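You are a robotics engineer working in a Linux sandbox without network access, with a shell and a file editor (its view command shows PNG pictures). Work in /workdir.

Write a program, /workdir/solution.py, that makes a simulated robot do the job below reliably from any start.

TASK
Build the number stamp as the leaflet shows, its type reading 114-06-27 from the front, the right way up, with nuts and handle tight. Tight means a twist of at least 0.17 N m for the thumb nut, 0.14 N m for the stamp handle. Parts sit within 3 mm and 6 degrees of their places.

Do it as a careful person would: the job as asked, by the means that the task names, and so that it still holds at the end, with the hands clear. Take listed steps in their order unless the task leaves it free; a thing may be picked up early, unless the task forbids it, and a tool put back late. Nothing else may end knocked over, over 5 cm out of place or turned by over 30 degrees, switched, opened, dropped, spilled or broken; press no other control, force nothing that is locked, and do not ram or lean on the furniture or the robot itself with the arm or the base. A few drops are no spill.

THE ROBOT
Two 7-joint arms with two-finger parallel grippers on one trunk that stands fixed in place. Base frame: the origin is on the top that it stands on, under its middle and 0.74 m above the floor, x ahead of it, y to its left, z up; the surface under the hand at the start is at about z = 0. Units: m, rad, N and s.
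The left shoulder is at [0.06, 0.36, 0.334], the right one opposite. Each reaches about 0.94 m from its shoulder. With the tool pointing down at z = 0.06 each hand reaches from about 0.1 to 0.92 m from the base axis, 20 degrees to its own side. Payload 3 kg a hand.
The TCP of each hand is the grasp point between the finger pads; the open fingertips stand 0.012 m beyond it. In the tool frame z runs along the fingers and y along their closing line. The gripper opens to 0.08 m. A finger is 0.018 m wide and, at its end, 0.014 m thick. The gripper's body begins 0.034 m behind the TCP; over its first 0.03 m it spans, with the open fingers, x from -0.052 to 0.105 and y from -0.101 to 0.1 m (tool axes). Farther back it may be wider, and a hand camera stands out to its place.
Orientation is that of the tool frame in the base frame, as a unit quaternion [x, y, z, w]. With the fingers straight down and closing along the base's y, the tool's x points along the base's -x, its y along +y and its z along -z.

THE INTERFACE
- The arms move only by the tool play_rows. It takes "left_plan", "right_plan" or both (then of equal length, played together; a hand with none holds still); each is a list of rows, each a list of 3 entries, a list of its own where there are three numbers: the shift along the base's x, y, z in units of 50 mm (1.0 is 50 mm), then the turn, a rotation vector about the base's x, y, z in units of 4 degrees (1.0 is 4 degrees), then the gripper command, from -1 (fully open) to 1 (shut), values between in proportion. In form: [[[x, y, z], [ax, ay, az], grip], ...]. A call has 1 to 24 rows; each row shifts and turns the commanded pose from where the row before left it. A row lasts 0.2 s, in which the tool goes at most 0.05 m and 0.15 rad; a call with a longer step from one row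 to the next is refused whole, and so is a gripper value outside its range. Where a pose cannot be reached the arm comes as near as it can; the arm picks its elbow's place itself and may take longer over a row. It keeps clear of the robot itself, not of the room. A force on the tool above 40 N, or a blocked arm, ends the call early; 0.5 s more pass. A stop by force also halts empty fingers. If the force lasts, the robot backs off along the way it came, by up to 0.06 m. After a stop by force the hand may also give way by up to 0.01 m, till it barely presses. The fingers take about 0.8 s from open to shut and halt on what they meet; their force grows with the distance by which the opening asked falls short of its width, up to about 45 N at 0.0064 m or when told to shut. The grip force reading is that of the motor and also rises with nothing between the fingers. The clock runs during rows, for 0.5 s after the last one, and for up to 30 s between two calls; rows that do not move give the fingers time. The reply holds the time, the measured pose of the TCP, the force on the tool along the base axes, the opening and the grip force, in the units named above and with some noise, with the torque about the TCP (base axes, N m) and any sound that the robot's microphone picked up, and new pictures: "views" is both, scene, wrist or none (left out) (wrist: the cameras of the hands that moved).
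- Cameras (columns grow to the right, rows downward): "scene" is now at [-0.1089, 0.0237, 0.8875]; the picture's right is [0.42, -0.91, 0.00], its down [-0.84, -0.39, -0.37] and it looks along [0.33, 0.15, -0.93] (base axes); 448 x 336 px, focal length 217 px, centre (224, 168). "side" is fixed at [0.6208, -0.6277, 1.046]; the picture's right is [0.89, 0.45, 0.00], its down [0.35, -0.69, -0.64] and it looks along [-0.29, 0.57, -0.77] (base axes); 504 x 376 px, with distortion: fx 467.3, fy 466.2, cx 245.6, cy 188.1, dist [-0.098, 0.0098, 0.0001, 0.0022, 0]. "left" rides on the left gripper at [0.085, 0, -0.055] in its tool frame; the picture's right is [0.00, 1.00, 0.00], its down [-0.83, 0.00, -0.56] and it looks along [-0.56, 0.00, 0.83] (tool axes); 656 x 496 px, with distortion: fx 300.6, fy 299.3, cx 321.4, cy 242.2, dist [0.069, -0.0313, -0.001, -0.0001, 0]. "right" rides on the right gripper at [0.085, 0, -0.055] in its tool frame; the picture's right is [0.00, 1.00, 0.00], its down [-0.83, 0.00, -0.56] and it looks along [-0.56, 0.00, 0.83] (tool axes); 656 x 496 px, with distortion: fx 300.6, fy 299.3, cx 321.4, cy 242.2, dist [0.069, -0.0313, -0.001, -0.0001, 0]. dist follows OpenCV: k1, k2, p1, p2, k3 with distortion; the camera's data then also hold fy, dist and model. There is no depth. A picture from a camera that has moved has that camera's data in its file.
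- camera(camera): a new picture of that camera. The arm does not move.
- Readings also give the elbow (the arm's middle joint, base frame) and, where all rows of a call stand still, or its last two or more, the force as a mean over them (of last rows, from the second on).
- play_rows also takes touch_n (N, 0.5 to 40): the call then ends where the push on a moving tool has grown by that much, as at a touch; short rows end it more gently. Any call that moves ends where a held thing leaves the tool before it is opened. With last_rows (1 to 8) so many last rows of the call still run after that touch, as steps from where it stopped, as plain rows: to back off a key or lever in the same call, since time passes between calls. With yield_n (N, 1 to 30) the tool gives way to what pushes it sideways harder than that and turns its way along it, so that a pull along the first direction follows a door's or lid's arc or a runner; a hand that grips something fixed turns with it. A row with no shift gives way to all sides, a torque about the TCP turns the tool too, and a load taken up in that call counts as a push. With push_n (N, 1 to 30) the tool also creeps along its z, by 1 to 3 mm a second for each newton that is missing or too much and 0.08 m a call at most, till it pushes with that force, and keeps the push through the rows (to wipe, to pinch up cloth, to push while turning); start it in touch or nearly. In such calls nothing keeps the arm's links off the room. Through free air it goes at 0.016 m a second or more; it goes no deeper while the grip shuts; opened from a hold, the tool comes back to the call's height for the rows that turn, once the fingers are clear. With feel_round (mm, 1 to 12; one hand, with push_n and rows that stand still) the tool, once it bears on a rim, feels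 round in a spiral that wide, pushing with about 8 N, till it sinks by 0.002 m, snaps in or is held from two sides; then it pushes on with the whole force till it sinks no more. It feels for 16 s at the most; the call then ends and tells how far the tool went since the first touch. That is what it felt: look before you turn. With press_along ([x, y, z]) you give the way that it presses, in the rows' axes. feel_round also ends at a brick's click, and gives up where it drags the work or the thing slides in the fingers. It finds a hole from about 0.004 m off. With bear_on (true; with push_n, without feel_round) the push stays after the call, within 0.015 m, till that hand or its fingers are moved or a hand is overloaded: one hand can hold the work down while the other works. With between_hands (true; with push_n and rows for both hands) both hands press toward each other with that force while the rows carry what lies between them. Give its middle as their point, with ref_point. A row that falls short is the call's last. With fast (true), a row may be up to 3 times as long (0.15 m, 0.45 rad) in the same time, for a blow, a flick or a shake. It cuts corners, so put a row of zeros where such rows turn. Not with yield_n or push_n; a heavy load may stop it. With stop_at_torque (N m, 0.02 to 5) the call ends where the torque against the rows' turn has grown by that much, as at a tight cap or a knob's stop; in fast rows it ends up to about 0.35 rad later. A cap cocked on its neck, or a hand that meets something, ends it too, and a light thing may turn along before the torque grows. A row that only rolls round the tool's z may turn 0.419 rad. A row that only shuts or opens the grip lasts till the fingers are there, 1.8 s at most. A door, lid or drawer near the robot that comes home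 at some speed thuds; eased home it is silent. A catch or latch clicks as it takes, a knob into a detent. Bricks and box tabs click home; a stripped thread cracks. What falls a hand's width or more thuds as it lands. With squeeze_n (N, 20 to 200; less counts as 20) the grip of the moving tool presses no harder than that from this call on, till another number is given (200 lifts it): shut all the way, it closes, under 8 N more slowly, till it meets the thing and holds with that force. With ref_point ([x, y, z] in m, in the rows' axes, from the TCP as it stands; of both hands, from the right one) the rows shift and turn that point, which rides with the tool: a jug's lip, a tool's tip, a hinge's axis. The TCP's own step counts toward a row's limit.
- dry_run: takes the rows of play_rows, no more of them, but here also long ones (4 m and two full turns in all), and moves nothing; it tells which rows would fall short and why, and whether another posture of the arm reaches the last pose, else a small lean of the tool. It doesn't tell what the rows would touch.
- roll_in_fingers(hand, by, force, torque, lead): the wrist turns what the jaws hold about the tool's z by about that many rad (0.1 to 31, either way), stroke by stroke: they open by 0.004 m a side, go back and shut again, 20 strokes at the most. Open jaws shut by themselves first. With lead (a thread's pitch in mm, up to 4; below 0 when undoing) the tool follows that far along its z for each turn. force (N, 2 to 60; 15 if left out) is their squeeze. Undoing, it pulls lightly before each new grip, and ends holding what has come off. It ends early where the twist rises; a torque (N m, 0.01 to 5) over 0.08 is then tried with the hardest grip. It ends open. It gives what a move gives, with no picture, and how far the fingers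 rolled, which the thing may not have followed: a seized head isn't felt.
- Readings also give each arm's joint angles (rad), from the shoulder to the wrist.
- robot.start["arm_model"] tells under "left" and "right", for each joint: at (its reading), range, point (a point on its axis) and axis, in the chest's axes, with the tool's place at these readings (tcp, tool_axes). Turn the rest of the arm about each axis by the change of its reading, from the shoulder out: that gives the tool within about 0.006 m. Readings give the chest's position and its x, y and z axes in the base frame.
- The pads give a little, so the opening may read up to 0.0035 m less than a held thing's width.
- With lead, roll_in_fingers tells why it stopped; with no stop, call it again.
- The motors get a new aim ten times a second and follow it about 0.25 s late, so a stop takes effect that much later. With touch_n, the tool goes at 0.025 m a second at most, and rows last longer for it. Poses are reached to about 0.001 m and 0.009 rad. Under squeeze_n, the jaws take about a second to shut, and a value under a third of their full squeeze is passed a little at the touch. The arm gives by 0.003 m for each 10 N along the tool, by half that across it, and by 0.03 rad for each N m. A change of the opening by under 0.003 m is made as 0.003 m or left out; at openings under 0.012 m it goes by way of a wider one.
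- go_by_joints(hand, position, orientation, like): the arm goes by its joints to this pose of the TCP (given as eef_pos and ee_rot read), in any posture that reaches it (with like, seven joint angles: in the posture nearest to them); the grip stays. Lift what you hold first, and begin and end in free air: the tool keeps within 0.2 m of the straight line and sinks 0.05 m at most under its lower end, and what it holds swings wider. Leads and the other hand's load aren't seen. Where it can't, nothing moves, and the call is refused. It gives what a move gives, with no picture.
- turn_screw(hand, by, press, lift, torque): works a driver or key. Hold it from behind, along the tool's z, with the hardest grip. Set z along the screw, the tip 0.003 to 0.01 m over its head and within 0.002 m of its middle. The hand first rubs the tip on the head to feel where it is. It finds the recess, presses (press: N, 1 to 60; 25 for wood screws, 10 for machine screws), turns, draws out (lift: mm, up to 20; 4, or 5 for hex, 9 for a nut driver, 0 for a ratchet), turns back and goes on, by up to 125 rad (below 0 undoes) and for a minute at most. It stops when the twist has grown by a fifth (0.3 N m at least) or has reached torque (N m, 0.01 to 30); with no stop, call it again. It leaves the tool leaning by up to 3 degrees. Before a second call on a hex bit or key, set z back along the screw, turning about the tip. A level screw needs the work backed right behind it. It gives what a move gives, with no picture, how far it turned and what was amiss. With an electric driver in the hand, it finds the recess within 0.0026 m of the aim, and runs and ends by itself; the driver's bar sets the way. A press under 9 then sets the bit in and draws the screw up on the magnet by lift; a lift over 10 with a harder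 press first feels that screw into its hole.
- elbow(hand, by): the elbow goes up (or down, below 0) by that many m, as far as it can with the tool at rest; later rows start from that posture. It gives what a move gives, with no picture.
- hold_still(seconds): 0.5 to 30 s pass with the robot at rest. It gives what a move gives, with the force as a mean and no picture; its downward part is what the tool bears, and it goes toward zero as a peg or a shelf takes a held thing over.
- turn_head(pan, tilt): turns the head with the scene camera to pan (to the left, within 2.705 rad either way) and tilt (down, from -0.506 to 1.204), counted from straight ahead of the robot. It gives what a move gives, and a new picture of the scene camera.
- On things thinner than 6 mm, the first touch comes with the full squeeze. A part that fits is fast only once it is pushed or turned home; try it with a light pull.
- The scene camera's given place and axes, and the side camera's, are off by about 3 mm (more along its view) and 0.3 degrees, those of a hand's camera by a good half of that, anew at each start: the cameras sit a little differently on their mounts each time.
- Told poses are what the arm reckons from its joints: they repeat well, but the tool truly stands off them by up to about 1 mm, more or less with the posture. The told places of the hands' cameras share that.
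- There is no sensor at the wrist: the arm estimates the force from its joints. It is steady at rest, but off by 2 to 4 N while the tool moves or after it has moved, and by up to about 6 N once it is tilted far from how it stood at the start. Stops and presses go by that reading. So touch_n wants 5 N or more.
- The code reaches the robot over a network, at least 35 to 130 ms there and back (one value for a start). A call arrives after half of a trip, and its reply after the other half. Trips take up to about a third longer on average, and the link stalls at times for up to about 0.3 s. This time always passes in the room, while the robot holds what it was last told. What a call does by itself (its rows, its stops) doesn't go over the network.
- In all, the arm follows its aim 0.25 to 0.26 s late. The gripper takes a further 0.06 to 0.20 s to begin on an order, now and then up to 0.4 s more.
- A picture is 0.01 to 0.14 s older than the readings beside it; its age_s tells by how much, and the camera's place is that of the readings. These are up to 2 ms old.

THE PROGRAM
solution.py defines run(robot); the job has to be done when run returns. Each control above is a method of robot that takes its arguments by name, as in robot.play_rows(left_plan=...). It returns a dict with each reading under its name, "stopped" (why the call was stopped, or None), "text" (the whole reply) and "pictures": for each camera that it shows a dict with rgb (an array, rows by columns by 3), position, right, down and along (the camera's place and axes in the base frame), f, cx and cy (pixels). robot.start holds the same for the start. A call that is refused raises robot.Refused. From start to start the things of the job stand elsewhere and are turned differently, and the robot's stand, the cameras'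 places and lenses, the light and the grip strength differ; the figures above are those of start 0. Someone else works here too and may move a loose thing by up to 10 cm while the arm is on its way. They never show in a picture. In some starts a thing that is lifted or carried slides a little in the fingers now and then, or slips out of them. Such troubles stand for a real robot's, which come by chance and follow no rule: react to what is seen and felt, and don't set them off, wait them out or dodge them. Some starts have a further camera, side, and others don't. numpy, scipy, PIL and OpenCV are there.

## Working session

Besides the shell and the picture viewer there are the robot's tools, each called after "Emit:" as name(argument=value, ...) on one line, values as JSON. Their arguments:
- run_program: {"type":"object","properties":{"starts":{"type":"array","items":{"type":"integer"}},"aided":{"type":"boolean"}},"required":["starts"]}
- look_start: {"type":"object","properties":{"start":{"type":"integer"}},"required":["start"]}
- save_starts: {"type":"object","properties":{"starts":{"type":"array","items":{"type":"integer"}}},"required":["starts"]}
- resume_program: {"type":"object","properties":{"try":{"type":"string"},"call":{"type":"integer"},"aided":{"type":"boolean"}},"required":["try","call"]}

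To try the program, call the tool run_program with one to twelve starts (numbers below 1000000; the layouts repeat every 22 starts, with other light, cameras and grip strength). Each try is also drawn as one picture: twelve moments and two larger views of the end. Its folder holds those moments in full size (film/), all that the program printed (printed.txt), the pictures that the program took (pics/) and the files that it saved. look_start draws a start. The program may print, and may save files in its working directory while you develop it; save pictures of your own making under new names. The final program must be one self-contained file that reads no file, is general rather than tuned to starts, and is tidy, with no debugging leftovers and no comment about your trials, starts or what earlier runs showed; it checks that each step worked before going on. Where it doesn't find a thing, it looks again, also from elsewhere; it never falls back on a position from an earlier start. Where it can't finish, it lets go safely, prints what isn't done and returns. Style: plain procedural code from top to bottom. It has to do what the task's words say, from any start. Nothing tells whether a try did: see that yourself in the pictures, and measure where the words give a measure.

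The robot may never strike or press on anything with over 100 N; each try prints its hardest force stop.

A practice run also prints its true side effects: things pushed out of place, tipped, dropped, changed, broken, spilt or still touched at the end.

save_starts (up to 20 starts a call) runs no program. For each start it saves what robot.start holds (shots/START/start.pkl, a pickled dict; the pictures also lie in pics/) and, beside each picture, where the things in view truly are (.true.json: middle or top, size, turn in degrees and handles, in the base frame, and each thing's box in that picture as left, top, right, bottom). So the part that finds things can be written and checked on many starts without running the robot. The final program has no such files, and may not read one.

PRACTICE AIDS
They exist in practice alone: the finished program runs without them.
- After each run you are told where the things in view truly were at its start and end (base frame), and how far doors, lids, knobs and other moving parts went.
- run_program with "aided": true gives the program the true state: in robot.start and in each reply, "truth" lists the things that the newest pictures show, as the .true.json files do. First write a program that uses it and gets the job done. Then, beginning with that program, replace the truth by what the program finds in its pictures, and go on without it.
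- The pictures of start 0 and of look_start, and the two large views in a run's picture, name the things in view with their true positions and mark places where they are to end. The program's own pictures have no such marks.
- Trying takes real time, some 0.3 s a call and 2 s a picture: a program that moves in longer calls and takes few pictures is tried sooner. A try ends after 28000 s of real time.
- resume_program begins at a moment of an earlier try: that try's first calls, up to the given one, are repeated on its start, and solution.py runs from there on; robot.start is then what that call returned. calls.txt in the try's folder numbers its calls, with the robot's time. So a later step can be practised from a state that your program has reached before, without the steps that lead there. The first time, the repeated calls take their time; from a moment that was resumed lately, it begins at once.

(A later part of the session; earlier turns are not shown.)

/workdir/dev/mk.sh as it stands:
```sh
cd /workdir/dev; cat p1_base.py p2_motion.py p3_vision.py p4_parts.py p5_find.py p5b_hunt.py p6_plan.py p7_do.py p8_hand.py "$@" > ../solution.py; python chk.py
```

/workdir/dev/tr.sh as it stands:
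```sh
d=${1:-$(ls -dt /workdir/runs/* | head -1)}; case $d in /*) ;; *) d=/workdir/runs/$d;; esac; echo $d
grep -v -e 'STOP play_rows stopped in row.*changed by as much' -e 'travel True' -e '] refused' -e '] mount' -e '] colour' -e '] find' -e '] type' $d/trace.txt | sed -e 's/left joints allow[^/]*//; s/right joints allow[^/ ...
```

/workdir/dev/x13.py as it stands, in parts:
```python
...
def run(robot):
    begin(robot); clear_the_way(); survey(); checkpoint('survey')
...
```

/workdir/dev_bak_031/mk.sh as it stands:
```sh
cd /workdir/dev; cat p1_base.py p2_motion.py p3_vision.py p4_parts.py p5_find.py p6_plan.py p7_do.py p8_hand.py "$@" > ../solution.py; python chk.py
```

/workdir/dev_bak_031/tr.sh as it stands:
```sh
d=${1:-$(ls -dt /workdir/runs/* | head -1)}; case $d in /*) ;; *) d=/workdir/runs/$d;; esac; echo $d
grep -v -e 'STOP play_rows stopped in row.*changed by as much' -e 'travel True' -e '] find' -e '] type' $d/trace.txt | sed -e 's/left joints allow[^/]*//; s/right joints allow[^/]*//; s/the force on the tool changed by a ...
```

```bash
cd /workdir/dev; sed -i "s/for name in ('handle', 'nut 1', 'type 0'):/for name in ('handle', 'handle', 'handle'):/; s/        lay(name); stand_up(name)/        (name in state['places'] and not is_fallen(name, state['places'][name])) and lay(name); stand_up(name)/" x13.py; sh mk.sh p9_job.py dbg.py x13.py
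```

```text
(no output)
```

Emit:
run_program(starts=[9], aided=true)

```text
start 9: the program ran to its end; ended at 450 s after 273 calls; force stops 0; side effects: none; picture: runs/037_start9/film.png
truly, at the start (base frame, m): stamp frame middle [0.214, -0.198, 0.023], turned -85.0 degrees; number type middle [0.359, 0.384, 0.023], turned -93.0 degrees; number type middle [0.413, 0.335, 0.023], turned -93.0 degrees; number type middle [0.298, 0.296, 0.023], turned -93.0 degrees; dash type middle [0.418, 0.427, 0.023], turned -93.0 degrees; number type middle [0.306, 0.433, 0.023], turned -93.0 degrees; number type middle [0.354, 0.293, 0.023], turned -93.0 degrees; dash type middle [0.301, 0.341, 0.023], turned -93.0 degrees; number type middle [0.415, 0.381, 0.023], turned -93.0 degrees; number type middle [0.362, 0.43, 0.023], turned -93.0 degrees; stamp cover middle [0.14, -0.162, 0.008], turned -85.0 degrees; thumb nut middle [0.38, -0.021, 0.008], turned -94.0 degrees; thumb nut middle [0.374, -0.177, 0.008], turned -102.0 degrees; stamp handle middle [0.408, -0.314, 0.018], turned 101.0 degrees; stamp leaflet middle [0.578, 0.077, 0.133], turned -94.0 degrees; spare type middle [0.303, 0.387, 0.023], turned -93.0 degrees
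truly, at the end (base frame, m): stamp frame middle [0.214, -0.198, 0.023], turned -85.0 degrees; number type middle [0.359, 0.384, 0.023], turned -93.0 degrees; number type middle [0.413, 0.335, 0.023], turned -93.0 degrees; number type middle [0.298, 0.296, 0.023], turned -93.0 degrees; dash type middle [0.418, 0.427, 0.023], turned -93.0 degrees; number type middle [0.306, 0.433, 0.023], turned -93.0 degrees; number type middle [0.354, 0.293, 0.023], turned -93.0 degrees; dash type middle [0.301, 0.341, 0.023], turned -93.0 degrees; number type middle [0.415, 0.381, 0.023], turned -93.0 degrees; number type middle [0.362, 0.43, 0.023], turned -93.0 degrees; stamp cover middle [0.14, -0.162, 0.008], turned -85.0 degrees; thumb nut middle [0.38, -0.021, 0.008], turned -94.0 degrees; thumb nut middle [0.374, -0.177, 0.008], turned -102.0 degrees; stamp handle middle [0.358, 0.075, 0.018], turned 173.0 degrees; stamp leaflet middle [0.578, 0.077, 0.133], turned -94.0 degrees; spare type middle [0.41, 0.29, 0.023], turned -93.0 degrees
```

```bash
cd /workdir/dev; sh tr.sh | grep -v -e '] hunt' -e '] down' -e '] err' | sed -E 's/\[(-?[0-9.]+ ){11}-?[0-9.]+\]//; s/array//' | cut -c1-150
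```

```text
/workdir/runs/037_start9
[40 55] CHECKPOINT survey
[49 69] at grasp [-0.08 0.33 0.31] [-0.13 0.02 0.39]
[56 80] HELD 19 handle true-believed [0.8 -0.2 -1.] true in tool [6.6 -0.2 11.2] tilt 74 believed 74.4 met 0.74
[60 84] before believed [360.2 80.2 11.6] true (([360., 80., 13.]), 77) F [1.2 0.2 4.7] open 28.5 n 20
[62 85] opened believed [360.2 80.2 11.6] true (([360., 80., 13.]), 77) F [1.3 0.5 2.] open 45.5 n 21
[64 87] risen believed [360.2 80.2 11.6] true (([360., 80., 13.]), 77) F [1.4 0.9 -1.1] open 45.5 n 22
[81 123] inspect handle [26, 27, 28, 29] 3.9 0.78 [359.58 80.07 12.46] 76.25 0 TRUE (([360., 80., 13.]), 77)
[81 123] ===== handle 76->0 left [0. 0. 28.] tilts [20, 56] 0
[89 139] at grasp [-0.2 0.36 -0.03] [-0.3 0.1 0.02]
[100 153] before believed [359.9 79.8 16.2] true (([360., 80., 18.]), 1) F [0.8 0.8 0.4] open 28.5 n 34
[102 155] opened believed [359.9 79.8 16.2] true (([360., 81., 18.]), 0) F [1.1 1.3 -0.1] open 45.5 n 35
[104 156] risen believed [359.9 79.8 16.2] true (([360., 81., 18.]), 0) F [0. 0.4 0.6] open 45.5 n 36
[119 189] inspect handle [40, 41, 42, 43] 3.69 0.88 [360.44 80.65 18.] 0.0 0 TRUE (([360., 81., 18.]), 0)
[119 189] STANDS handle
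[127 204] at grasp [0.09 -0.12 0.21] [-0.28 -0.49 0.02]
[134 214] HELD 47 handle true-believed [1.4 -0. -0.9] true in tool [7. -0.1 11.1] tilt 75 believed 74.7 met 0.66
[138 218] before believed [360.7 79.6 12.] true (([361., 79., 13.]), 76) F [0.9 0.7 2.3] open 28.5 n 48
[140 220] opened believed [360.7 79.6 12.] true (([363., 77., 13.]), 75) F [1.8 -0.3 -0.5] open 45.5 n 49
[142 221] risen believed [360.7 79.6 12.] true (([363., 77., 13.]), 75) F [1.3 -1.4 -0.5] open 45.5 n 50
[157 254] inspect handle [54, 55, 56, 57] 3.93 0.82 [362.12 76.81 12.5] 75.66 0 TRUE (([363., 77., 13.]), 75)
[157 254] ===== handle 76->0 left [0. 0. 28.] tilts [20, 56] 0
[165 269] at grasp [-0.11 -0.17 0.42] [-0.04 -0.26 -0.21]
[172 279] HELD 61 handle true-believed [0.8 -0.7 -1.8] true in tool [-8.1 -0.6 4.6] tilt 1 believed 0.2 met 0.8
[176 283] before believed [359.9 80.2 16.5] true (([360., 80., 18.]), 1) F [-0.5 2.2 4.9] open 28.5 n 62
[178 285] opened believed [359.9 80.2 16.5] true (([361., 80., 18.]), 0) F [0.7 1.9 0.4] open 45.5 n 63
[180 286] risen believed [359.9 80.2 16.5] true (([361., 80., 18.]), 0) F [0.9 -0.1 -1.] open 45.5 n 64
[195 319] inspect handle [68, 69, 70, 71] 3.7 0.93 [360.41 80.53 18.] 0.0 0 TRUE (([361., 80., 18.]), 0)
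[195 319] STANDS handle
[203 334] at grasp [-0.16 -0.58 -0.79] [0.04 0.02 0.4]
[210 344] HELD 75 handle true-believed [0.8 -0.1 -0.6] true in tool [6.3 -0.1 10.4] tilt 74 believed 74.5 met 0.73
[214 349] before believed [360.5 80.8 11.7] true (([361., 81., 13.]), 75) F [1. 2.9 0.8] open 28.5 n 76
[216 350] opened believed [360.5 80.8 11.7] true (([361., 81., 13.]), 75) F [0.9 2.6 0.3] open 46.6 n 77
[218 352] risen believed [360.5 80.8 11.7] true (([361., 81., 13.]), 75) F [-0.9 0.5 0.4] open 46.6 n 78
[233 384] inspect handle [82, 83, 84, 85] 3.9 0.82 [360.1 80.18 12.72] 75.26 0 TRUE (([361., 81., 13.]), 75)
[233 384] ===== handle 75->0 left [0. 0. 28.] tilts [19, 56] 0
[241 400] at grasp [-0.17 -0.04 -0.56] [0.2 0.23 -0.28]
[248 409] slid? 0.56 0.95 [0.66 -0.06 -6.14] 9.33
[248 409] HELD 89 handle true-believed [-2.1 0.3 3.1] true in tool [-8.1 0.4 4.3] tilt 0 believed 9.3 met 0.56
[252 414] before believed [360.3 79.5 22.8] true (([359., 78., 20.]), 9) F [0.6 -0.8 4.4] open 28.9 n 90
[254 415] opened believed [360.3 79.5 22.8] true (([358., 75., 18.]), 0) F [1.1 0.5 2.1] open 45.9 n 91
[256 416] risen believed [360.3 79.5 22.8] true (([358., 75., 18.]), 0) F [0.2 1.5 -0.7] open 45.9 n 92
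[271 450] inspect handle [96, 97, 98, 99] 3.75 0.91 [357.4 75.35 18.] 0.0 0 TRUE (([358., 75., 18.]), 0)
[271 450] STANDS handle
```

```bash
cd /workdir/dev && wc -l p*.py dbg.py x7.py && cat mk.sh && cat p9_job.py dbg.py x7.py
```

```text
  215 p1_base.py
  231 p2_motion.py
  156 p3_vision.py
  175 p4_parts.py
  171 p5_find.py
  170 p5b_hunt.py
  232 p6_plan.py
  149 p7_do.py
  265 p8_hand.py
  111 p9_job.py
   69 dbg.py
    5 x7.py
 1949 total
cd /workdir/dev; cat p1_base.py p2_motion.py p3_vision.py p4_parts.py p5_find.py p5b_hunt.py p6_plan.py p7_do.py p8_hand.py "$@" > ../solution.py; python chk.py


# ---------------------------------------------------------------- the job

TEXT = "114-06-27"
TWIST = {"nut": 0.2, "handle": 0.17}  # N m, a little over the 0.17 and 0.14 that count as tight
THREAD = 5.5  # how far a nut or the handle goes down its stud, at 1 mm a turn


def roll(hand, way):
    """Rolls the upright tool about its axis as far as the wrist has room, clockwise for way 1. Gives the angle."""
    Q = joints(hand) + np.outer(way * MIRROR[hand] * 0.4 * np.arange(1, 12), np.eye(7)[6])
    inside = np.where(way * MIRROR[hand] > 0, JOINT_MAX[6] - Q[:, 6], Q[:, 6] - JOINT_MIN[6]) > 0.3
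    count = np.cumprod(inside & (arm_room(hand, Q, obstacles(), joints(OTHER[hand])) > -8)).sum()
    rows = [[[0, 0, 0], list(way * tool_pose(hand)[:3, 2] * np.degrees(0.4) / 4), state["grip"][hand]]] * count
    while rows and not in_reach(hand, rows):
        rows = rows[:-2]
    return 0.4 * len(rows) if rows and not call("play_rows", **{hand + "_plan": rows})["stopped"] else 0.0


def regrip(hand, point, width):
    """Centres the open, upright jaws on a point and shuts them. Tells whether they meet a thing of this width."""
    glide(hand, place(*point, yaw_of(tool_pose(hand) @ DOWN)) @ DOWN, 4, touch_n=12)
    set_jaws(hand, 0)
    return abs(opening(hand) - width) < 3.5


def run_down(name, plan, home, angle):
    """Turns a gripped part by strokes till the jaws slip on it. Tells whether the wrist then feels it tight."""
    hand, turned = plan["hand"], 0.0
    for strokes in range(60):
        turned += roll(hand, 1)
        if turned < 0.7 * (strokes - 1):
            trace("no roll room")
            return False
        set_jaws(hand, plan["width"] + 8)
        roll(hand, -1)
        if not regrip(hand, carry(home, [0, 0, plan["G"][2, 3] + max(0.5, THREAD - 1 - turned / 6)]), plan["width"]):
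            return False
        if turned > angle:
            break
    stopped = call("roll_in_fingers", hand=hand, by=3, torque=TWIST[kind(name)], lead=1.0)["stopped"]
    st("checked %s" % stopped, hand, name, home)
    return "torque asked for" in (stopped or "")


def screw_home(name, plan, goal):
    """Screws a part that is held on its stud down. Tells whether it is tight and lies on what it clamps."""
    hand, home, angle = plan["hand"], raised(goal, -THREAD), 48
    del state["held"][hand]
    note(name, home)
    st("contact", hand, name, home)
    roll(hand, -1)
    for _ in range(4):
        tight = run_down(name, plan, home, angle)
        set_jaws(hand, plan["put"]["jaws"])
        rise(hand)
        view = look(hand)
        T, met = fit(name, [view], raised(home, 3), (0, 0, 5, 0, 0, 0), (0.5, 0.5, 2, 0, 0, 0))
        gap = T[2, 3] - home[2, 3]
        trace("screwed", name, tight, float(gap), float(met), shows(name, view, T, met))
        if tight and gap < 2.5:
            return True
        if not regrip(hand, carry(home, [0, 0, plan["G"][2, 3] + 2]), plan["width"]):
            break
        angle = 8 + 7 * max(gap, 0)
    set_jaws(hand, plan["put"]["jaws"])
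    lose(name)
    return False


def set_type(slot, sign):
    for _ in range(3):
        names = [name for name, known in state["signs"].items() if known == sign and name not in state["built"]]
        names.sort(key=lambda name: name not in state["places"])
        if names and deliver(names[0], "frame", [place(PITCH * (slot - 4), 0, -2)], 17, leave):
            return True
        if names and state["signs"][names[0]] == sign:
            break
        read_rack(close_views(state["places"]["rack"][:3, 3]))
    return False


def round_seats(x, z):
    return [place(x, 0, z, yaw) for yaw in np.radians(ROUND)]


def build():
    """Does the leaflet's steps in their order. Gives what is left undone, or None."""
    clear_the_way()
    missing = survey()
    checkpoint("survey")
    if missing:
        return f"nothing is built, as the {missing} can't be found"
    if not deliver("frame", "jig", [place(z=17)], 7, leave):
        return "the frame is not in the jig, and nothing is built on it"
    checkpoint("frame")
    for slot, sign in enumerate(TEXT):
        if not set_type(slot, sign):
            return f"the type '{TEXT[slot:]}', the cover, the nuts and the handle are not fitted"
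    checkpoint("type")
    if not deliver("cover", "frame", [place(z=34), place(z=34, yaw=np.pi)], 13, leave):
        return "the cover, the nuts and the handle are not fitted"
    checkpoint("cover")
    for name, x in (("nut 1", -STUD), ("nut 2", STUD)):
        if not deliver(name, "frame", round_seats(x, 45), 3, screw_home, plumb=True):
            return "the nuts are not both tight, and the handle is not fitted"
    checkpoint("nuts")
    if not deliver("handle", "frame", round_seats(0, 47.5), 3, screw_home, plumb=True):
        return "the handle is not tight"
    return None


import pickle, time, os
np.set_printoptions(precision=2, suppress=True, linewidth=250)
def trace(*a):
    open('trace.txt', 'a').write('[%d %.0f] ' % (state.get('calls', 0), state['reading']['clock']) + ' '.join(str(round(x, 2) if isinstance(x, float) else x) for x in a) + '\n')
class Counted:
    def __init__(s, r): s.r = r; s.Refused = r.Refused; s.start = r.start
    def __getattr__(s, n):
        def f(**k):
            out = getattr(s.r, n)(**k)
            state['calls'] = state.get('calls', 0) + 1
            if out.get('truth'): state['truth'] = out['truth']
            if out.get('stopped'): trace('STOP', n, out['stopped'])
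            return out
        return f
_look = look
def look(hand):
    v = _look(hand); state['n'] = state.get('n', 0) + 1; v['n'] = state['n']
    pickle.dump(({**v, 'image': np.clip(v['image'] + .5, 0, 255).astype(np.uint8), 'truth': state.get('truth')}, dict(state['places'])), open('v%03d.pkl' % state['n'], 'wb'))
    return v
_fit = fit
def fit(name, views, T, *a, **k):
    U, met = _fit(name, views, T, *a, **k)
    if state.get('logfits'):
        d = difference(T, U); trace('  fit', name, [v.get('n') for v in views], 'at', U[:3, 3], 'moved', d[0], np.degrees(d[1]), 'met', float(met))
        pickle.dump((name, [v.get('n') for v in views], U), open('fits.pkl', 'ab'))
    return U, met
def checkpoint(tag):
    trace('CHECKPOINT', tag); pickle.dump({k: v for k, v in state.items() if k not in ('robot', 'reading')}, open(f'state_{tag}.pkl', 'wb'))
def begin(robot, file=None):
    state.update(robot=Counted(robot), reading=robot.start, places={}, held={}, missing={}, signs={}, calibrated=set(), grip={h: -1.0 for h in OTHER}, parked={h: None for h in OTHER}, mount={h: np.eye(4) for h in OTHER})
    state['out of rack'] = set(); state['built'] = {}; state['misses'] = []
    if file: state.update(pickle.load(open(file, 'rb')))
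def force(hand): return np.array(state['reading'][hand + '_contact_force'])
def tell(tag, hand):
    r = state['reading']; trace(tag, tool_pose(hand)[:3, 3], 'F', force(hand), 'M', r[hand + '_moment'], 'open', opening(hand), 'grip', r[hand + '_grasp_force'], '|', ' / '.join(l for l in r['text'].split('\n') if not l.startswith(('left_', 'right_', 'chest', 'head', 'clock', 'truth')))[:420])

MIDDLE = {'type': (0, 0, 18), 'nut': (0, 0, 7.5), 'handle': (0, 0, 18), 'cover': (0, 0, 7.5), 'frame': (0, -7, 23)}
def truth_of(name, T):
    c = carry(T, MIDDLE[kind(name)]); ts = [t for t in state.get('truth') or [] if kind(name) in t['name']]
    return min(ts, key=lambda t: norm(np.array(t['centre']) * 1000 - c), default=None), c
def held_truth(hand, view, met):
    name, in_hand = state['held'][hand]; T = view['tool'] @ in_hand; t, c = truth_of(name, T)
    if t:
        e = (np.array(t['centre']) * 1000 - c) @ view['tool'][:3, :3]
        if np.abs(e).max() > 1.3 or t['tilt'] > 2 or met < 0.45 or state.get('verbose'): trace('HELD', view.get('n'), name, 'true-believed', e.round(1), 'true in tool', carry(inv(view['tool']), np.array(t['centre']) * 1000).round(1), 'tilt', t['tilt'], 'believed', round(np.degrees(lean_of(T)), 1), 'met', float(met))
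def st(tag, hand, name, goal):
    t, c = truth_of(name, goal); r = state['reading']
    trace(tag, (tool_pose(hand)[:3, 3] - goal[:3, 3]).round(1), 'lean %.1f' % np.degrees(lean_of(tool_pose(hand) @ DOWN)), 'Fz', force(hand)[2], 'Mz', r[hand + '_moment'][2], 'op %.1f' % opening(hand), 'g', r[hand + '_grasp_force'], '|', t['centre'], t['yaw'], t['tilt'], [l for l in r['text'].split('\n') if 'sound' in l or 'short' in l or 'reach' in l or 'heard' in l])
def true_near(name, T):
    t, c = truth_of(name, T)
    return t and ((np.array(t['centre']) * 1000).round(), t['tilt'])
_travel, _rise = travel, rise
def let_slip(hand):
    """practice only: opens the fingers on the way, to try the recovery"""
    name, in_hand = state['held'][hand]; rng = state['rng']; g = 1 - (opening(hand) + 8) / 40; v = list(rng.normal(0, 0.15, 2)) + [0.1]
    w = list(rng.normal(0, 0.5, 3)); state['slips'].remove(name if name in state['slips'] else kind(name)); state['held'].pop(hand)
    state['missing'][name] = tool_pose(hand) @ in_hand; trace('LOST (let slip)', name, state['missing'][name][:3, 3])
    call('play_rows', **{hand + '_plan': [[v, w, 1]] * 2 + [[v, w, g]] * 3}); state['grip'][hand] = g; stand(hand, 6)
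def travel(hand, goal):
    if hand in state['held'] and (state['held'][hand][0] in state.get('slips', ()) or kind(state['held'][hand][0]) in state.get('slips', ())) and state['rng'].uniform() < state.get('p', 0.7):
        route = free_route(hand, goal, []); u = state['rng'].uniform(-0.3, 1.2)
        if route is not None:
            if u > 1: _travel(hand, goal)
            elif u > 0: swing(hand, joints(hand) + u * (route[0] - joints(hand)))
            if hand in state['held']: let_slip(hand)
            return False
    return _travel(hand, goal)

def run(robot):
    begin(robot); state['tries'] = 6
    undone = build(); trace('RESULT', undone); print(undone)
    for hand in OTHER: park(hand)
```

```bash
cd /workdir/dev && cat p1_base.py p2_motion.py
```

```text
"""Builds the number stamp: frame into the jig, nine type, cover, two thumb nuts, handle.

Lengths are in mm and angles in rad. A pose is a 4 x 4 matrix; a box is the matrix that maps the
cube from -1 to 1 onto it. A part's x runs along its length and its -y points to its front.
"""
import functools
import itertools

import cv2
import numpy as np
from numpy.linalg import inv, norm
from scipy.interpolate import CubicSpline
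from scipy.sparse.csgraph import dijkstra
from scipy.spatial.transform import Rotation

state = {}


# ---------------------------------------------------------------- geometry

def spin(axis, angles):
    c, s = np.cos(angles), np.sin(angles)
    i, j = (axis + 1) % 3, (axis + 2) % 3
    M = np.zeros(np.shape(angles) + (4, 4)) + np.eye(4)
    M[..., i, i] = M[..., j, j] = c
    M[..., j, i], M[..., i, j] = s, -s
    return M


def place(x=0.0, y=0.0, z=0.0, yaw=0.0):
    T = spin(2, yaw)
    T[:3, 3] = x, y, z
    return T


def nudge(step):
    """The pose made of a shift and a rotation vector, or such poses for many steps."""
    T = spin(2, 0 * step[..., 0])
    T[..., :3, 3] = step[..., :3]
    T[..., :3, :3] = Rotation.from_rotvec(step[..., 3:].reshape(-1, 3)).as_matrix().reshape(T[..., :3, :3].shape)
    return T


def difference(start, goal):
    """The shift and the rotation vector, in base axes, that lead from one pose to another."""
    turn = Rotation.from_matrix(goal[:3, :3] @ start[:3, :3].T).as_rotvec()
    return goal[:3, 3] - start[:3, 3], turn


def carry(T, points):
    return np.asarray(points, float) @ T[:3, :3].T + T[:3, 3]


def yaw_of(T):
    return np.arctan2(T[1, 0], T[0, 0])


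def lean_of(T):
    return np.arccos(np.clip(T[2, 2], -1, 1))


def raised(T, height):
    return place(z=height) @ T


def boxes(*spans):
    """Boxes from spans given as x0, x1, y0, y1, z0, z1."""
    ends = np.array(spans, float).reshape(-1, 3, 2)
    M = np.zeros((len(ends), 4, 4)) + np.eye(4)
    M[:, :3, 3] = ends.mean(2)
    M[:, [0, 1, 2], [0, 1, 2]] = np.abs(np.diff(ends)[..., 0]) / 2
    return M


def corners(solids):
    cube = np.array(list(itertools.product((-1, 1), (-1, 1), (-1, 1), (1,))), float)
    return (cube @ np.swapaxes(solids, -1, -2))[..., :3]


def lowest(solids):
    return (solids[..., 2, 3] - np.abs(solids[..., 2, :3]).sum(-1)).min(-1)


def point_gap(points, solids):
    """Each point's distance from the nearest box."""
    gap = np.full(points.shape[:-1], np.inf)
    for solid in solids:
        half = norm(solid[:3, :3], axis=0)
        outside = np.maximum(np.abs((points - solid[:3, 3]) @ (solid[:3, :3] / half)) - half, 0)
        gap = np.minimum(gap, norm(outside, axis=-1))
    return gap


def box_gap(moving, solids, enough=30.0):
    """For each set of moving boxes, its least separation from the fixed boxes, up to enough."""
    flat = moving.reshape(-1, 4, 4)
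    gap = np.full(len(flat), enough)
    reach = norm(flat[:, :3, :3], axis=(1, 2))
    for solid in solids:
        near = point_gap(flat[:, :3, 3], [solid]) < reach + enough
        A = np.swapaxes(flat[near, :3, :3], 1, 2)
        B = np.broadcast_to(solid[:3, :3].T, A.shape)
        axes = np.concatenate([A, B, np.cross(A[:, :, None], B[:, None] + 1e-6).reshape(-1, 9, 3)], 1)
        axes = axes / (norm(axes, axis=2, keepdims=True) + 1e-12)
        apart = np.abs(axes @ (flat[near, :3, 3] - solid[:3, 3])[..., None])[..., 0]
        apart -= np.abs(axes @ np.swapaxes(np.concatenate([A, B], 1), 1, 2)).sum(2)
        gap[near] = np.minimum(gap[near], apart.max(1))
    return gap.reshape(moving.shape[:-2]).min(-1)


# ---------------------------------------------------------------- the arms

OTHER = {"left": "right", "right": "left"}
MIRROR = {"left": -1.0, "right": 1.0}
JOINT_MIN = np.array([-2.862, -1.728, -2.862, 0.105, -2.862, -0.576, -3.648])
JOINT_MAX = np.array([2.862, 1.728, 2.862, 3.037, 2.862, 3.124, 2.077])
PARKED = np.array([0.0, -0.9, 0.0, 1.9, 0.0, 1.7, -0.3])
UPPER_ARM, ELBOW, FOREARM, WRIST, TOOL = 316.0, 82.5, 384.0, 88.0, 207.0
FINGERTIP = 12.0
DOWN = spin(1, np.pi)
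BALLS = np.array([  # link, x, y, z, radius
    (0, 0, -75, 0, 56), (0, 0, -25, -40, 60), (0, 0, 0, -110, 60), (0, 0, 0, -170, 60),
    (1, 0, 30, 0, 56), (1, 0, 80, 0, 56), (1, 0, 20, 60, 60), (1, 0, 0, 120, 60), (1, 0, 0, 170, 60),
    (2, 0, 0, -80, 60), (2, 80, 45, 0, 62), (3, 0, -45, 0, 62), (3, -80, 0, 80, 60),
    (4, 0, 0, -220, 60), (4, 0, 50, -180, 45), (4, 0, 80, -130, 35), (4, 0, 90, -80, 35),
    (4, 0, 30, 0, 55), (4, 0, 82, 0, 50), (5, 0, -9, 0, 50), (5, -85, 0, -35, 47), (5, -85, 0, 5, 47),
    (6, 0, 0, -137, 47), (6, 0, 0, -75, 45), (6, 0, 65, -105, 36), (6, 0, -65, -105, 36),
    (6, 0, 75, -60, 30), (6, 0, -75, -60, 30), (6, 82, 0, -60, 30), (6, 0, 38, -10, 22), (6, 0, -38, -10, 22)])
LINK, RADIUS = BALLS[:, 0], BALLS[:, 4]
MAST = np.array([(0, 0, 35, 55), (0, 0, 95, 45), (-60, 0, 110, 35), (25, 0, 110, 32)]
                + [(20 - 0.21 * z, 0, z, 24) for z in range(150, 900, 40)])


def shoulder(hand):
    return np.array([60.0, -360.0 * MIRROR[hand], 334.0])


def link_poses(hand, Q):
    """The poses of the seven links for each row of joint angles; the last one is the tool's."""
    Q = np.atleast_2d(Q)
    steps = [shoulder(hand), (0, 0, 0), (0, 0, UPPER_ARM), (ELBOW, 0, 0), (-ELBOW, 0, FOREARM), (0, 0, 0),
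             (-WRIST, 0, TOOL)]
    T, chain = np.eye(4), []
    for k, step in enumerate(steps):
        T = T @ place(*step) @ (spin(1, Q[:, k]) if k % 2 else spin(2, MIRROR[hand] * Q[:, k]))
        chain.append(T)
    return np.stack(chain, 1)


def postures(hand, T):
    """All joint angles that put the tool at a pose, sampled over the last joint's range."""
    s = MIRROR[hand]
    q7 = np.linspace(JOINT_MIN[6], JOINT_MAX[6], 160)
    wrist = T @ spin(2, -s * q7) @ place(WRIST, 0, -TOOL)
    reach = np.einsum("nji,nj->ni", wrist[:, :3, :3], wrist[:, :3, 3] - shoulder(hand))
    upper, fore = np.hypot(UPPER_ARM, ELBOW), np.hypot(FOREARM, ELBOW)
    with np.errstate(invalid="ignore"):
        q4 = np.arccos(((reach ** 2).sum(1) - upper ** 2 - fore ** 2) / (2 * upper * fore))
        q4 += np.arctan2(ELBOW, UPPER_ARM) + np.arctan2(ELBOW, FOREARM)
        seen = spin(1, -q4)[:, :3, :3] @ [ELBOW, 0, UPPER_ARM] + [-ELBOW, 0, FOREARM]
        spread = np.arccos(seen[:, 2] / np.hypot(reach[:, 0], reach[:, 2]))
    found = []
    for bend, flip in itertools.product((1, -1), (1, -1)):
        q6 = (bend * spread - np.arctan2(reach[:, 0], reach[:, 2]) + 1.5) % (2 * np.pi) - 1.5
        w = np.einsum("nij,nj->ni", spin(1, q6)[:, :3, :3], reach) * np.sign(seen[:, :1])
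        q5 = np.arctan2(-w[:, 1], w[:, 0])
        R = wrist @ spin(1, -q6) @ spin(2, -q5) @ spin(1, -q4)
        q1 = np.arctan2(flip * R[:, 1, 2], flip * R[:, 0, 2])
        q2 = flip * np.arccos(np.clip(R[:, 2, 2], -1, 1))
        q3 = np.arctan2(flip * R[:, 2, 1], -flip * R[:, 2, 0])
        found.append(np.stack([s * q1, q2, s * q3, q4, s * q5, q6, q7], 1))
    Q = np.concatenate(found)
    return Q[np.all((Q > JOINT_MIN + 0.02) & (Q < JOINT_MAX - 0.02), axis=1)]


def ball_centres(links):
    own = links[:, LINK]
    return np.einsum("nkij,kj->nki", own[..., :3, :3], BALLS[:, 1:4]) + own[..., :3, 3]


def foot_balls(hand):
    x, y, _ = shoulder(hand)
    return np.array([(x, y, 50, 80), (x - 90, y, 50, 75)])


def arm_balls(hand, q):
    return np.vstack([np.c_[ball_centres(link_poses(hand, q))[0], RADIUS], foot_balls(hand)])


def ball_gap(centres, radii, others):
    gaps = norm(centres[:, :, None] - others[..., None, :, :3], axis=3) - radii[:, None] - others[..., None, :, 3]
    return gaps.min((1, 2))


def arm_room(hand, Q, solids, other_q=PARKED):
    """By how much each posture exceeds the distances to keep from the robot, the bench and the boxes."""
    centres = ball_centres(link_poses(hand, Q))
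    outer, inner, arm = LINK >= 4, LINK <= 1, (LINK >= 2) & (BALLS[:, 3] < -100) | (LINK >= 2) & (LINK <= 5)
    own = np.concatenate([centres[:, inner], np.broadcast_to(RADIUS[inner, None], (len(centres), inner.sum(), 1))], 2)
    return np.min([
        ball_gap(centres[:, ~inner], RADIUS[~inner], arm_balls(OTHER[hand], other_q)) - 42,
        ball_gap(centres[:, ~inner], RADIUS[~inner], MAST) - 20,
        ball_gap(centres[:, outer], RADIUS[outer], own) - 28,
        ball_gap(centres[:, outer], RADIUS[outer], foot_balls(hand)) - 15,
        (np.minimum(point_gap(centres[:, arm], solids), centres[:, arm, 2]) - RADIUS[arm]).min(1) - 15], axis=0)


def finger_boxes(opening, stroke=0.0, margin=0.0):
    """The room that the fingers take from an opening on to one that is wider by the stroke."""
    return boxes(*[(-width - margin, width + margin, s * opening / 2, s * ((opening + stroke) / 2 + thickness + margin), z0, z1)
                   for s in (1, -1)
                   for width, thickness, z0, z1 in ((9, 15, -7, FINGERTIP), (10.5, 22, -17, -7), (12, 28, -34, -17))])


BODY = boxes((-26, 26, -102, 102, -130, -34), (-53, 45, -45, 45, -130, -43), (45, 107, -22, 22, -95, -46))


# ---------------------------------------------------------------- moving

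LOOSE_TOP = 50.0  # whatever lies on the bench is lower than this
ROOM = boxes((670, 900, -1200, 1200, -100, 1200), (-300, 900, 800, 1200, 0, 290), (-300, 900, -1200, -800, 0, 290))
UNSEEN_LEAFLET = boxes((360, 720, -700, 700, 0, 272))


def call(name, **arguments):
    """Calls the robot and keeps its reply. A part that has left the fingers is noted as missing there."""
    reading = state["reading"] = getattr(state["robot"], name)(**arguments)
    for hand, (part, in_hand) in list(state["held"].items()):
        if opening(hand) < 2 or "held thing" in (reading["stopped"] or ""):
            trace("LOST", part, opening(hand), tool_pose(hand)[:3, 3])
            state["missing"][part] = tool_pose(hand) @ in_hand
            del state["held"][hand]
    return reading


def tool_pose(hand):
    T = place(*1000 * np.array(state["reading"][hand + "_eef_pos"]))
    T[:3, :3] = Rotation.from_quat(state["reading"][hand + "_ee_rot"]).as_matrix()
    return T


def joints(hand):
    return np.array(state["reading"][hand + "_joint angles"], float)


def opening(hand):
    return 1000 * state["reading"][hand + "_opening"]


def rows_to(hand, goal, pace):
    shift, turn = difference(tool_pose(hand), goal)
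    count = int(max(1, np.ceil(norm(shift) / pace), np.ceil(norm(turn) / 0.12)))
    return [[list(shift / count / 50), list(np.degrees(turn) / count / 4), state["grip"][hand]]] * count


def glide(hand, goal, pace=20.0, **options):
    """Moves the tool straight to a pose, by pace mm a row. Tells whether nothing stopped it."""
    rows = rows_to(hand, goal, pace)
    for first in range(0, len(rows), 24):
        if call("play_rows", **{hand + "_plan": rows[first:first + 24]}, **options)["stopped"]:
            return False
    return True


def in_reach(hand, rows):
    return "fall short" not in state["robot"].dry_run(**{hand + "_plan": rows[:24]})["text"]


def stand(hand, count, **options):
    return call("play_rows", **{hand + "_plan": [[[0, 0, 0], [0, 0, 0], state["grip"][hand]]] * count}, **options)


def set_jaws(hand, width, **options):
    state["grip"][hand] = float(np.clip(1 - width / 40, -1, 1))
    stand(hand, 2, **options)


def obstacles(*left_out):
    solids = [ROOM] if "leaflet" in state["places"] else [ROOM, UNSEEN_LEAFLET]
    solids += [T @ shape(name)["solids"] for name, T in state["places"].items() if name not in left_out]
    return np.concatenate(solids)


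def tool_solids(hand):
    solids = [BODY, finger_boxes(opening(hand))]
    if hand in state["held"]:
        name, in_hand = state["held"][hand]
        solids.append(in_hand @ shape(name)["solids"])
    return np.concatenate(solids)


def roomy_postures(hand, T, solids):
    """The postures at a pose that keep their distances, and what each costs."""
    Q = postures(hand, T)
    elbow = link_poses(hand, Q)[:, 3]
    cramped = np.maximum(0.45 - np.minimum(Q - JOINT_MIN, JOINT_MAX - Q), 0)
    cost = (np.abs(elbow[:, 2, 1]) + 5 * (cramped ** 2).sum(1) + 0.1 * np.abs(Q[:, 2])
            + 0.5 * np.maximum(np.abs(Q[:, 4]) - 1.6, 0) + (650 - elbow[:, 2, 3]) / 400)
    order = np.argsort(cost)[:90:2]
    Q, cost = Q[order], cost[order]
    room = arm_room(hand, Q, solids) if len(Q) else cost
    return Q[room > -8], (cost + 0.03 * np.maximum(25 - room, 0) + 0.15 * np.maximum(6 - room, 0))[room > -8]


def postures_along(hand, poses, solids):
    """The roomy postures at the first pose from which the arm can go on through the others, with their costs."""
    Q, cost = roomy_postures(hand, poses[0], solids)
    if len(Q) and len(poses) > 1:
        onward, onward_cost = postures_along(hand, poses[1:], solids)
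        apart = np.abs(Q[:, None] - onward).max(2)
        cost = (cost + np.where(apart < 0.7, onward_cost + apart, np.inf).min(1, initial=np.inf)) / 2
    return Q[cost < np.inf], cost[cost < np.inf]


def detour(Q, q):
    """What it costs to go from one posture to another."""
    return ((Q - q) ** 2) @ [0.06, 0.06, 0.06, 0.06, 0.1, 0.1, 0.01]


def clearances(hand, Q, solids):
    """For each posture, what is spare over the bench, beside the boxes, from the robot, for the arm and in a long part's tilt."""
    tools, carried = link_poses(hand, Q)[:, 6], tool_solids(hand)
    moving = tools[:, None] @ carried
    robot = np.vstack([MAST, arm_balls(OTHER[hand], joints(OTHER[hand])), arm_balls(hand, PARKED)[[2, 3, -2, -1]]])
    robot_seen = np.einsum("nij,kj->nki", inv(tools)[:, :3], np.c_[robot[:, :3], np.ones(len(robot))])
    name, in_hand = state["held"].get(hand, (None, np.eye(4)))
    return np.array([lowest(moving) - LOOSE_TOP - 8, box_gap(moving, solids) - 15,
                     (point_gap(robot_seen, carried) - robot[:, 3]).min(1) - 15,
                     arm_room(hand, Q, solids, joints(OTHER[hand])),
                     ((tools @ in_hand)[:, 2, 2] - 0.93) * 200 * (name in ("frame", "cover"))])


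def leg_is_free(hand, q0, q1, solids):
    """Whether the straight way through joint space keeps as clear of everything as its ends do."""
    Q = np.linspace(q0, q1, 4 + int(np.abs(q1 - q0).max() / 0.04))
    points = link_poses(hand, Q)[:, 6, :3, 3]
    if norm(points - np.linspace(points[0], points[-1], len(Q)), axis=1).max() > 170:
        return False
    if points[:, 2].min() < min(points[0, 2], points[-1, 2]) - 35:
        return False
    return all(room.min() >= min(0, room[0] - 3, room[-1] - 3) for room in clearances(hand, Q, solids))


def waypoints(hand, start, goal, solids):
    """Postures through which a route might lead: above its ends, in the open and scattered between."""
    found = [[swing, -0.3, 0, 2.25, 0, 1.19, start[6] + share * (goal[6] - start[6])]
             for swing, share in itertools.product((-0.5, 0.2, 0.8), (0, 0.5, 1))]
    for q in (start, goal):
        T = link_poses(hand, q)[0, 6]
        for shift in ((0, 0, 40), (0, 0, 100), (0, 0, 180), (60, 0, 60), (80, 0, 150), (-60, 0, 150)):
            Q = postures(hand, place(*shift) @ T)
            found += list(Q[np.argsort(norm(Q - q, axis=1))[:1]])
    T = link_poses(hand, start)[0, 6]
    shift, turn = difference(T, link_poses(hand, goal)[0, 6])
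    for share, way_round in itertools.product((0.25, 0.5, 0.75), (turn, turn - 2 * np.pi * turn / (norm(turn) + 1e-9))):
        Q = postures(hand, place(*T[:3, 3] + share * shift) @ nudge(np.r_[0, 0, 20, share * way_round]) @ place(*-T[:3, 3]) @ T)
        found += list(Q[np.argsort(norm(Q - start - share * (goal - start), axis=1))[:1]])
    chance = np.random.default_rng(0)
    scattered = start + chance.uniform(0, 1, (400, 1)) * (goal - start) + chance.normal(0, 0.3, (400, 7))
    scattered = np.clip(scattered, JOINT_MIN + 0.1, JOINT_MAX - 0.1)
    Q = np.vstack([found, scattered[link_poses(hand, scattered)[:, 6, 2, 3] > 130]])
    return Q[clearances(hand, Q, solids).min(0) > -4][:70]


def free_route(hand, goal, barred):
    """The shortest chain of free legs to a posture, leaving out the legs that are barred, or None."""
    start, solids = joints(hand), obstacles()
    if not barred and leg_is_free(hand, start, goal, solids):
        return [goal]
    nodes = np.vstack([start, goal, waypoints(hand, start, goal, solids)])
    heights = link_poses(hand, nodes)[:, 6, 2, 3] / 1000
    lengths = np.abs(nodes[:, None] - nodes).max(2) + 0.5 + heights + heights[:, None]
    for a, b in barred:
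        lengths[np.ix_(norm(nodes - a, axis=1) < 0.15, norm(nodes - b, axis=1) < 0.15)] = np.inf
    free = set()
    for _ in range(400):
        before, route = dijkstra(lengths, indices=0, return_predecessors=True)[1], [1]
        if before[1] < 0:
            break
        while route[0]:
            route.insert(0, before[route[0]])
        for leg in zip(route, route[1:]):
            if leg not in free and not leg_is_free(hand, *nodes[list(leg)], solids):
                lengths[leg] = np.inf
                break
            free.add(leg)
        else:
            return nodes[route[1:]]
    return None


def swing(hand, q):
    """Goes one leg by the joints. What the robot refuses is gone in halves, and a short rest by rows."""
    T = link_poses(hand, q)[0, 6]
    try:
        return not call("go_by_joints", hand=hand, position=list(T[:3, 3] / 1000), like=list(q),
                        orientation=list(Rotation.from_matrix(T[:3, :3]).as_quat()))["stopped"]
    except state["robot"].Refused as why:
        trace("refused", hand, joints(hand).round(2), q.round(2), tool_pose(hand)[:3, 3].round(), T[:3, 3].round(), str(why)[-40:])
    if np.abs(q - joints(hand)).max() > 0.5:
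        return swing(hand, (joints(hand) + q) / 2) and swing(hand, q)
    return in_reach(hand, rows_to(hand, T, 20)) and glide(hand, T) and np.abs(q - joints(hand)).max() < 0.5


def travel(hand, goal):
    """Takes the arm to these joint angles round all that is known. Tells whether it got there."""
    if goal is not PARKED and state["parked"][OTHER[hand]] is False:
        park(OTHER[hand])
    state["parked"][hand] = False
    barred = []
    for _ in range(3):
        route = free_route(hand, goal, barred)
        if route is None:
            trace("no route", hand, joints(hand).round(2), goal.round(2))
            return False
        for q in route:
            if not swing(hand, q):
                barred.append((joints(hand), q))
                break
        else:
            return True
        if state["reading"]["stopped"]:
            break
    return False


def go_to(hand, T):
    Q, cost = roomy_postures(hand, T, obstacles())
    if not len(Q) or box_gap(T @ tool_solids(hand), obstacles()) < 15:
        return False
    return travel(hand, Q[np.argmin(cost + detour(Q, joints(hand)) / 2)])


def rise(hand, height=LOOSE_TOP + 14):
    """Lifts the tool straight up till it and what it holds are above this height and clear of all else."""
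    T = tool_pose(hand)
    lifts = np.arange(0.0, 130, 5)
    moving = np.array([raised(T, lift) for lift in lifts])[:, None] @ tool_solids(hand)
    clear = (lowest(moving) >= height) & (box_gap(moving, obstacles()) >= 12)
    if not clear[0]:
        glide(hand, raised(T, lifts[clear.argmax()] if clear.any() else 80), 15.0)


def park(hand):
    rise(hand)
    state["parked"][hand] = travel(hand, PARKED)
```

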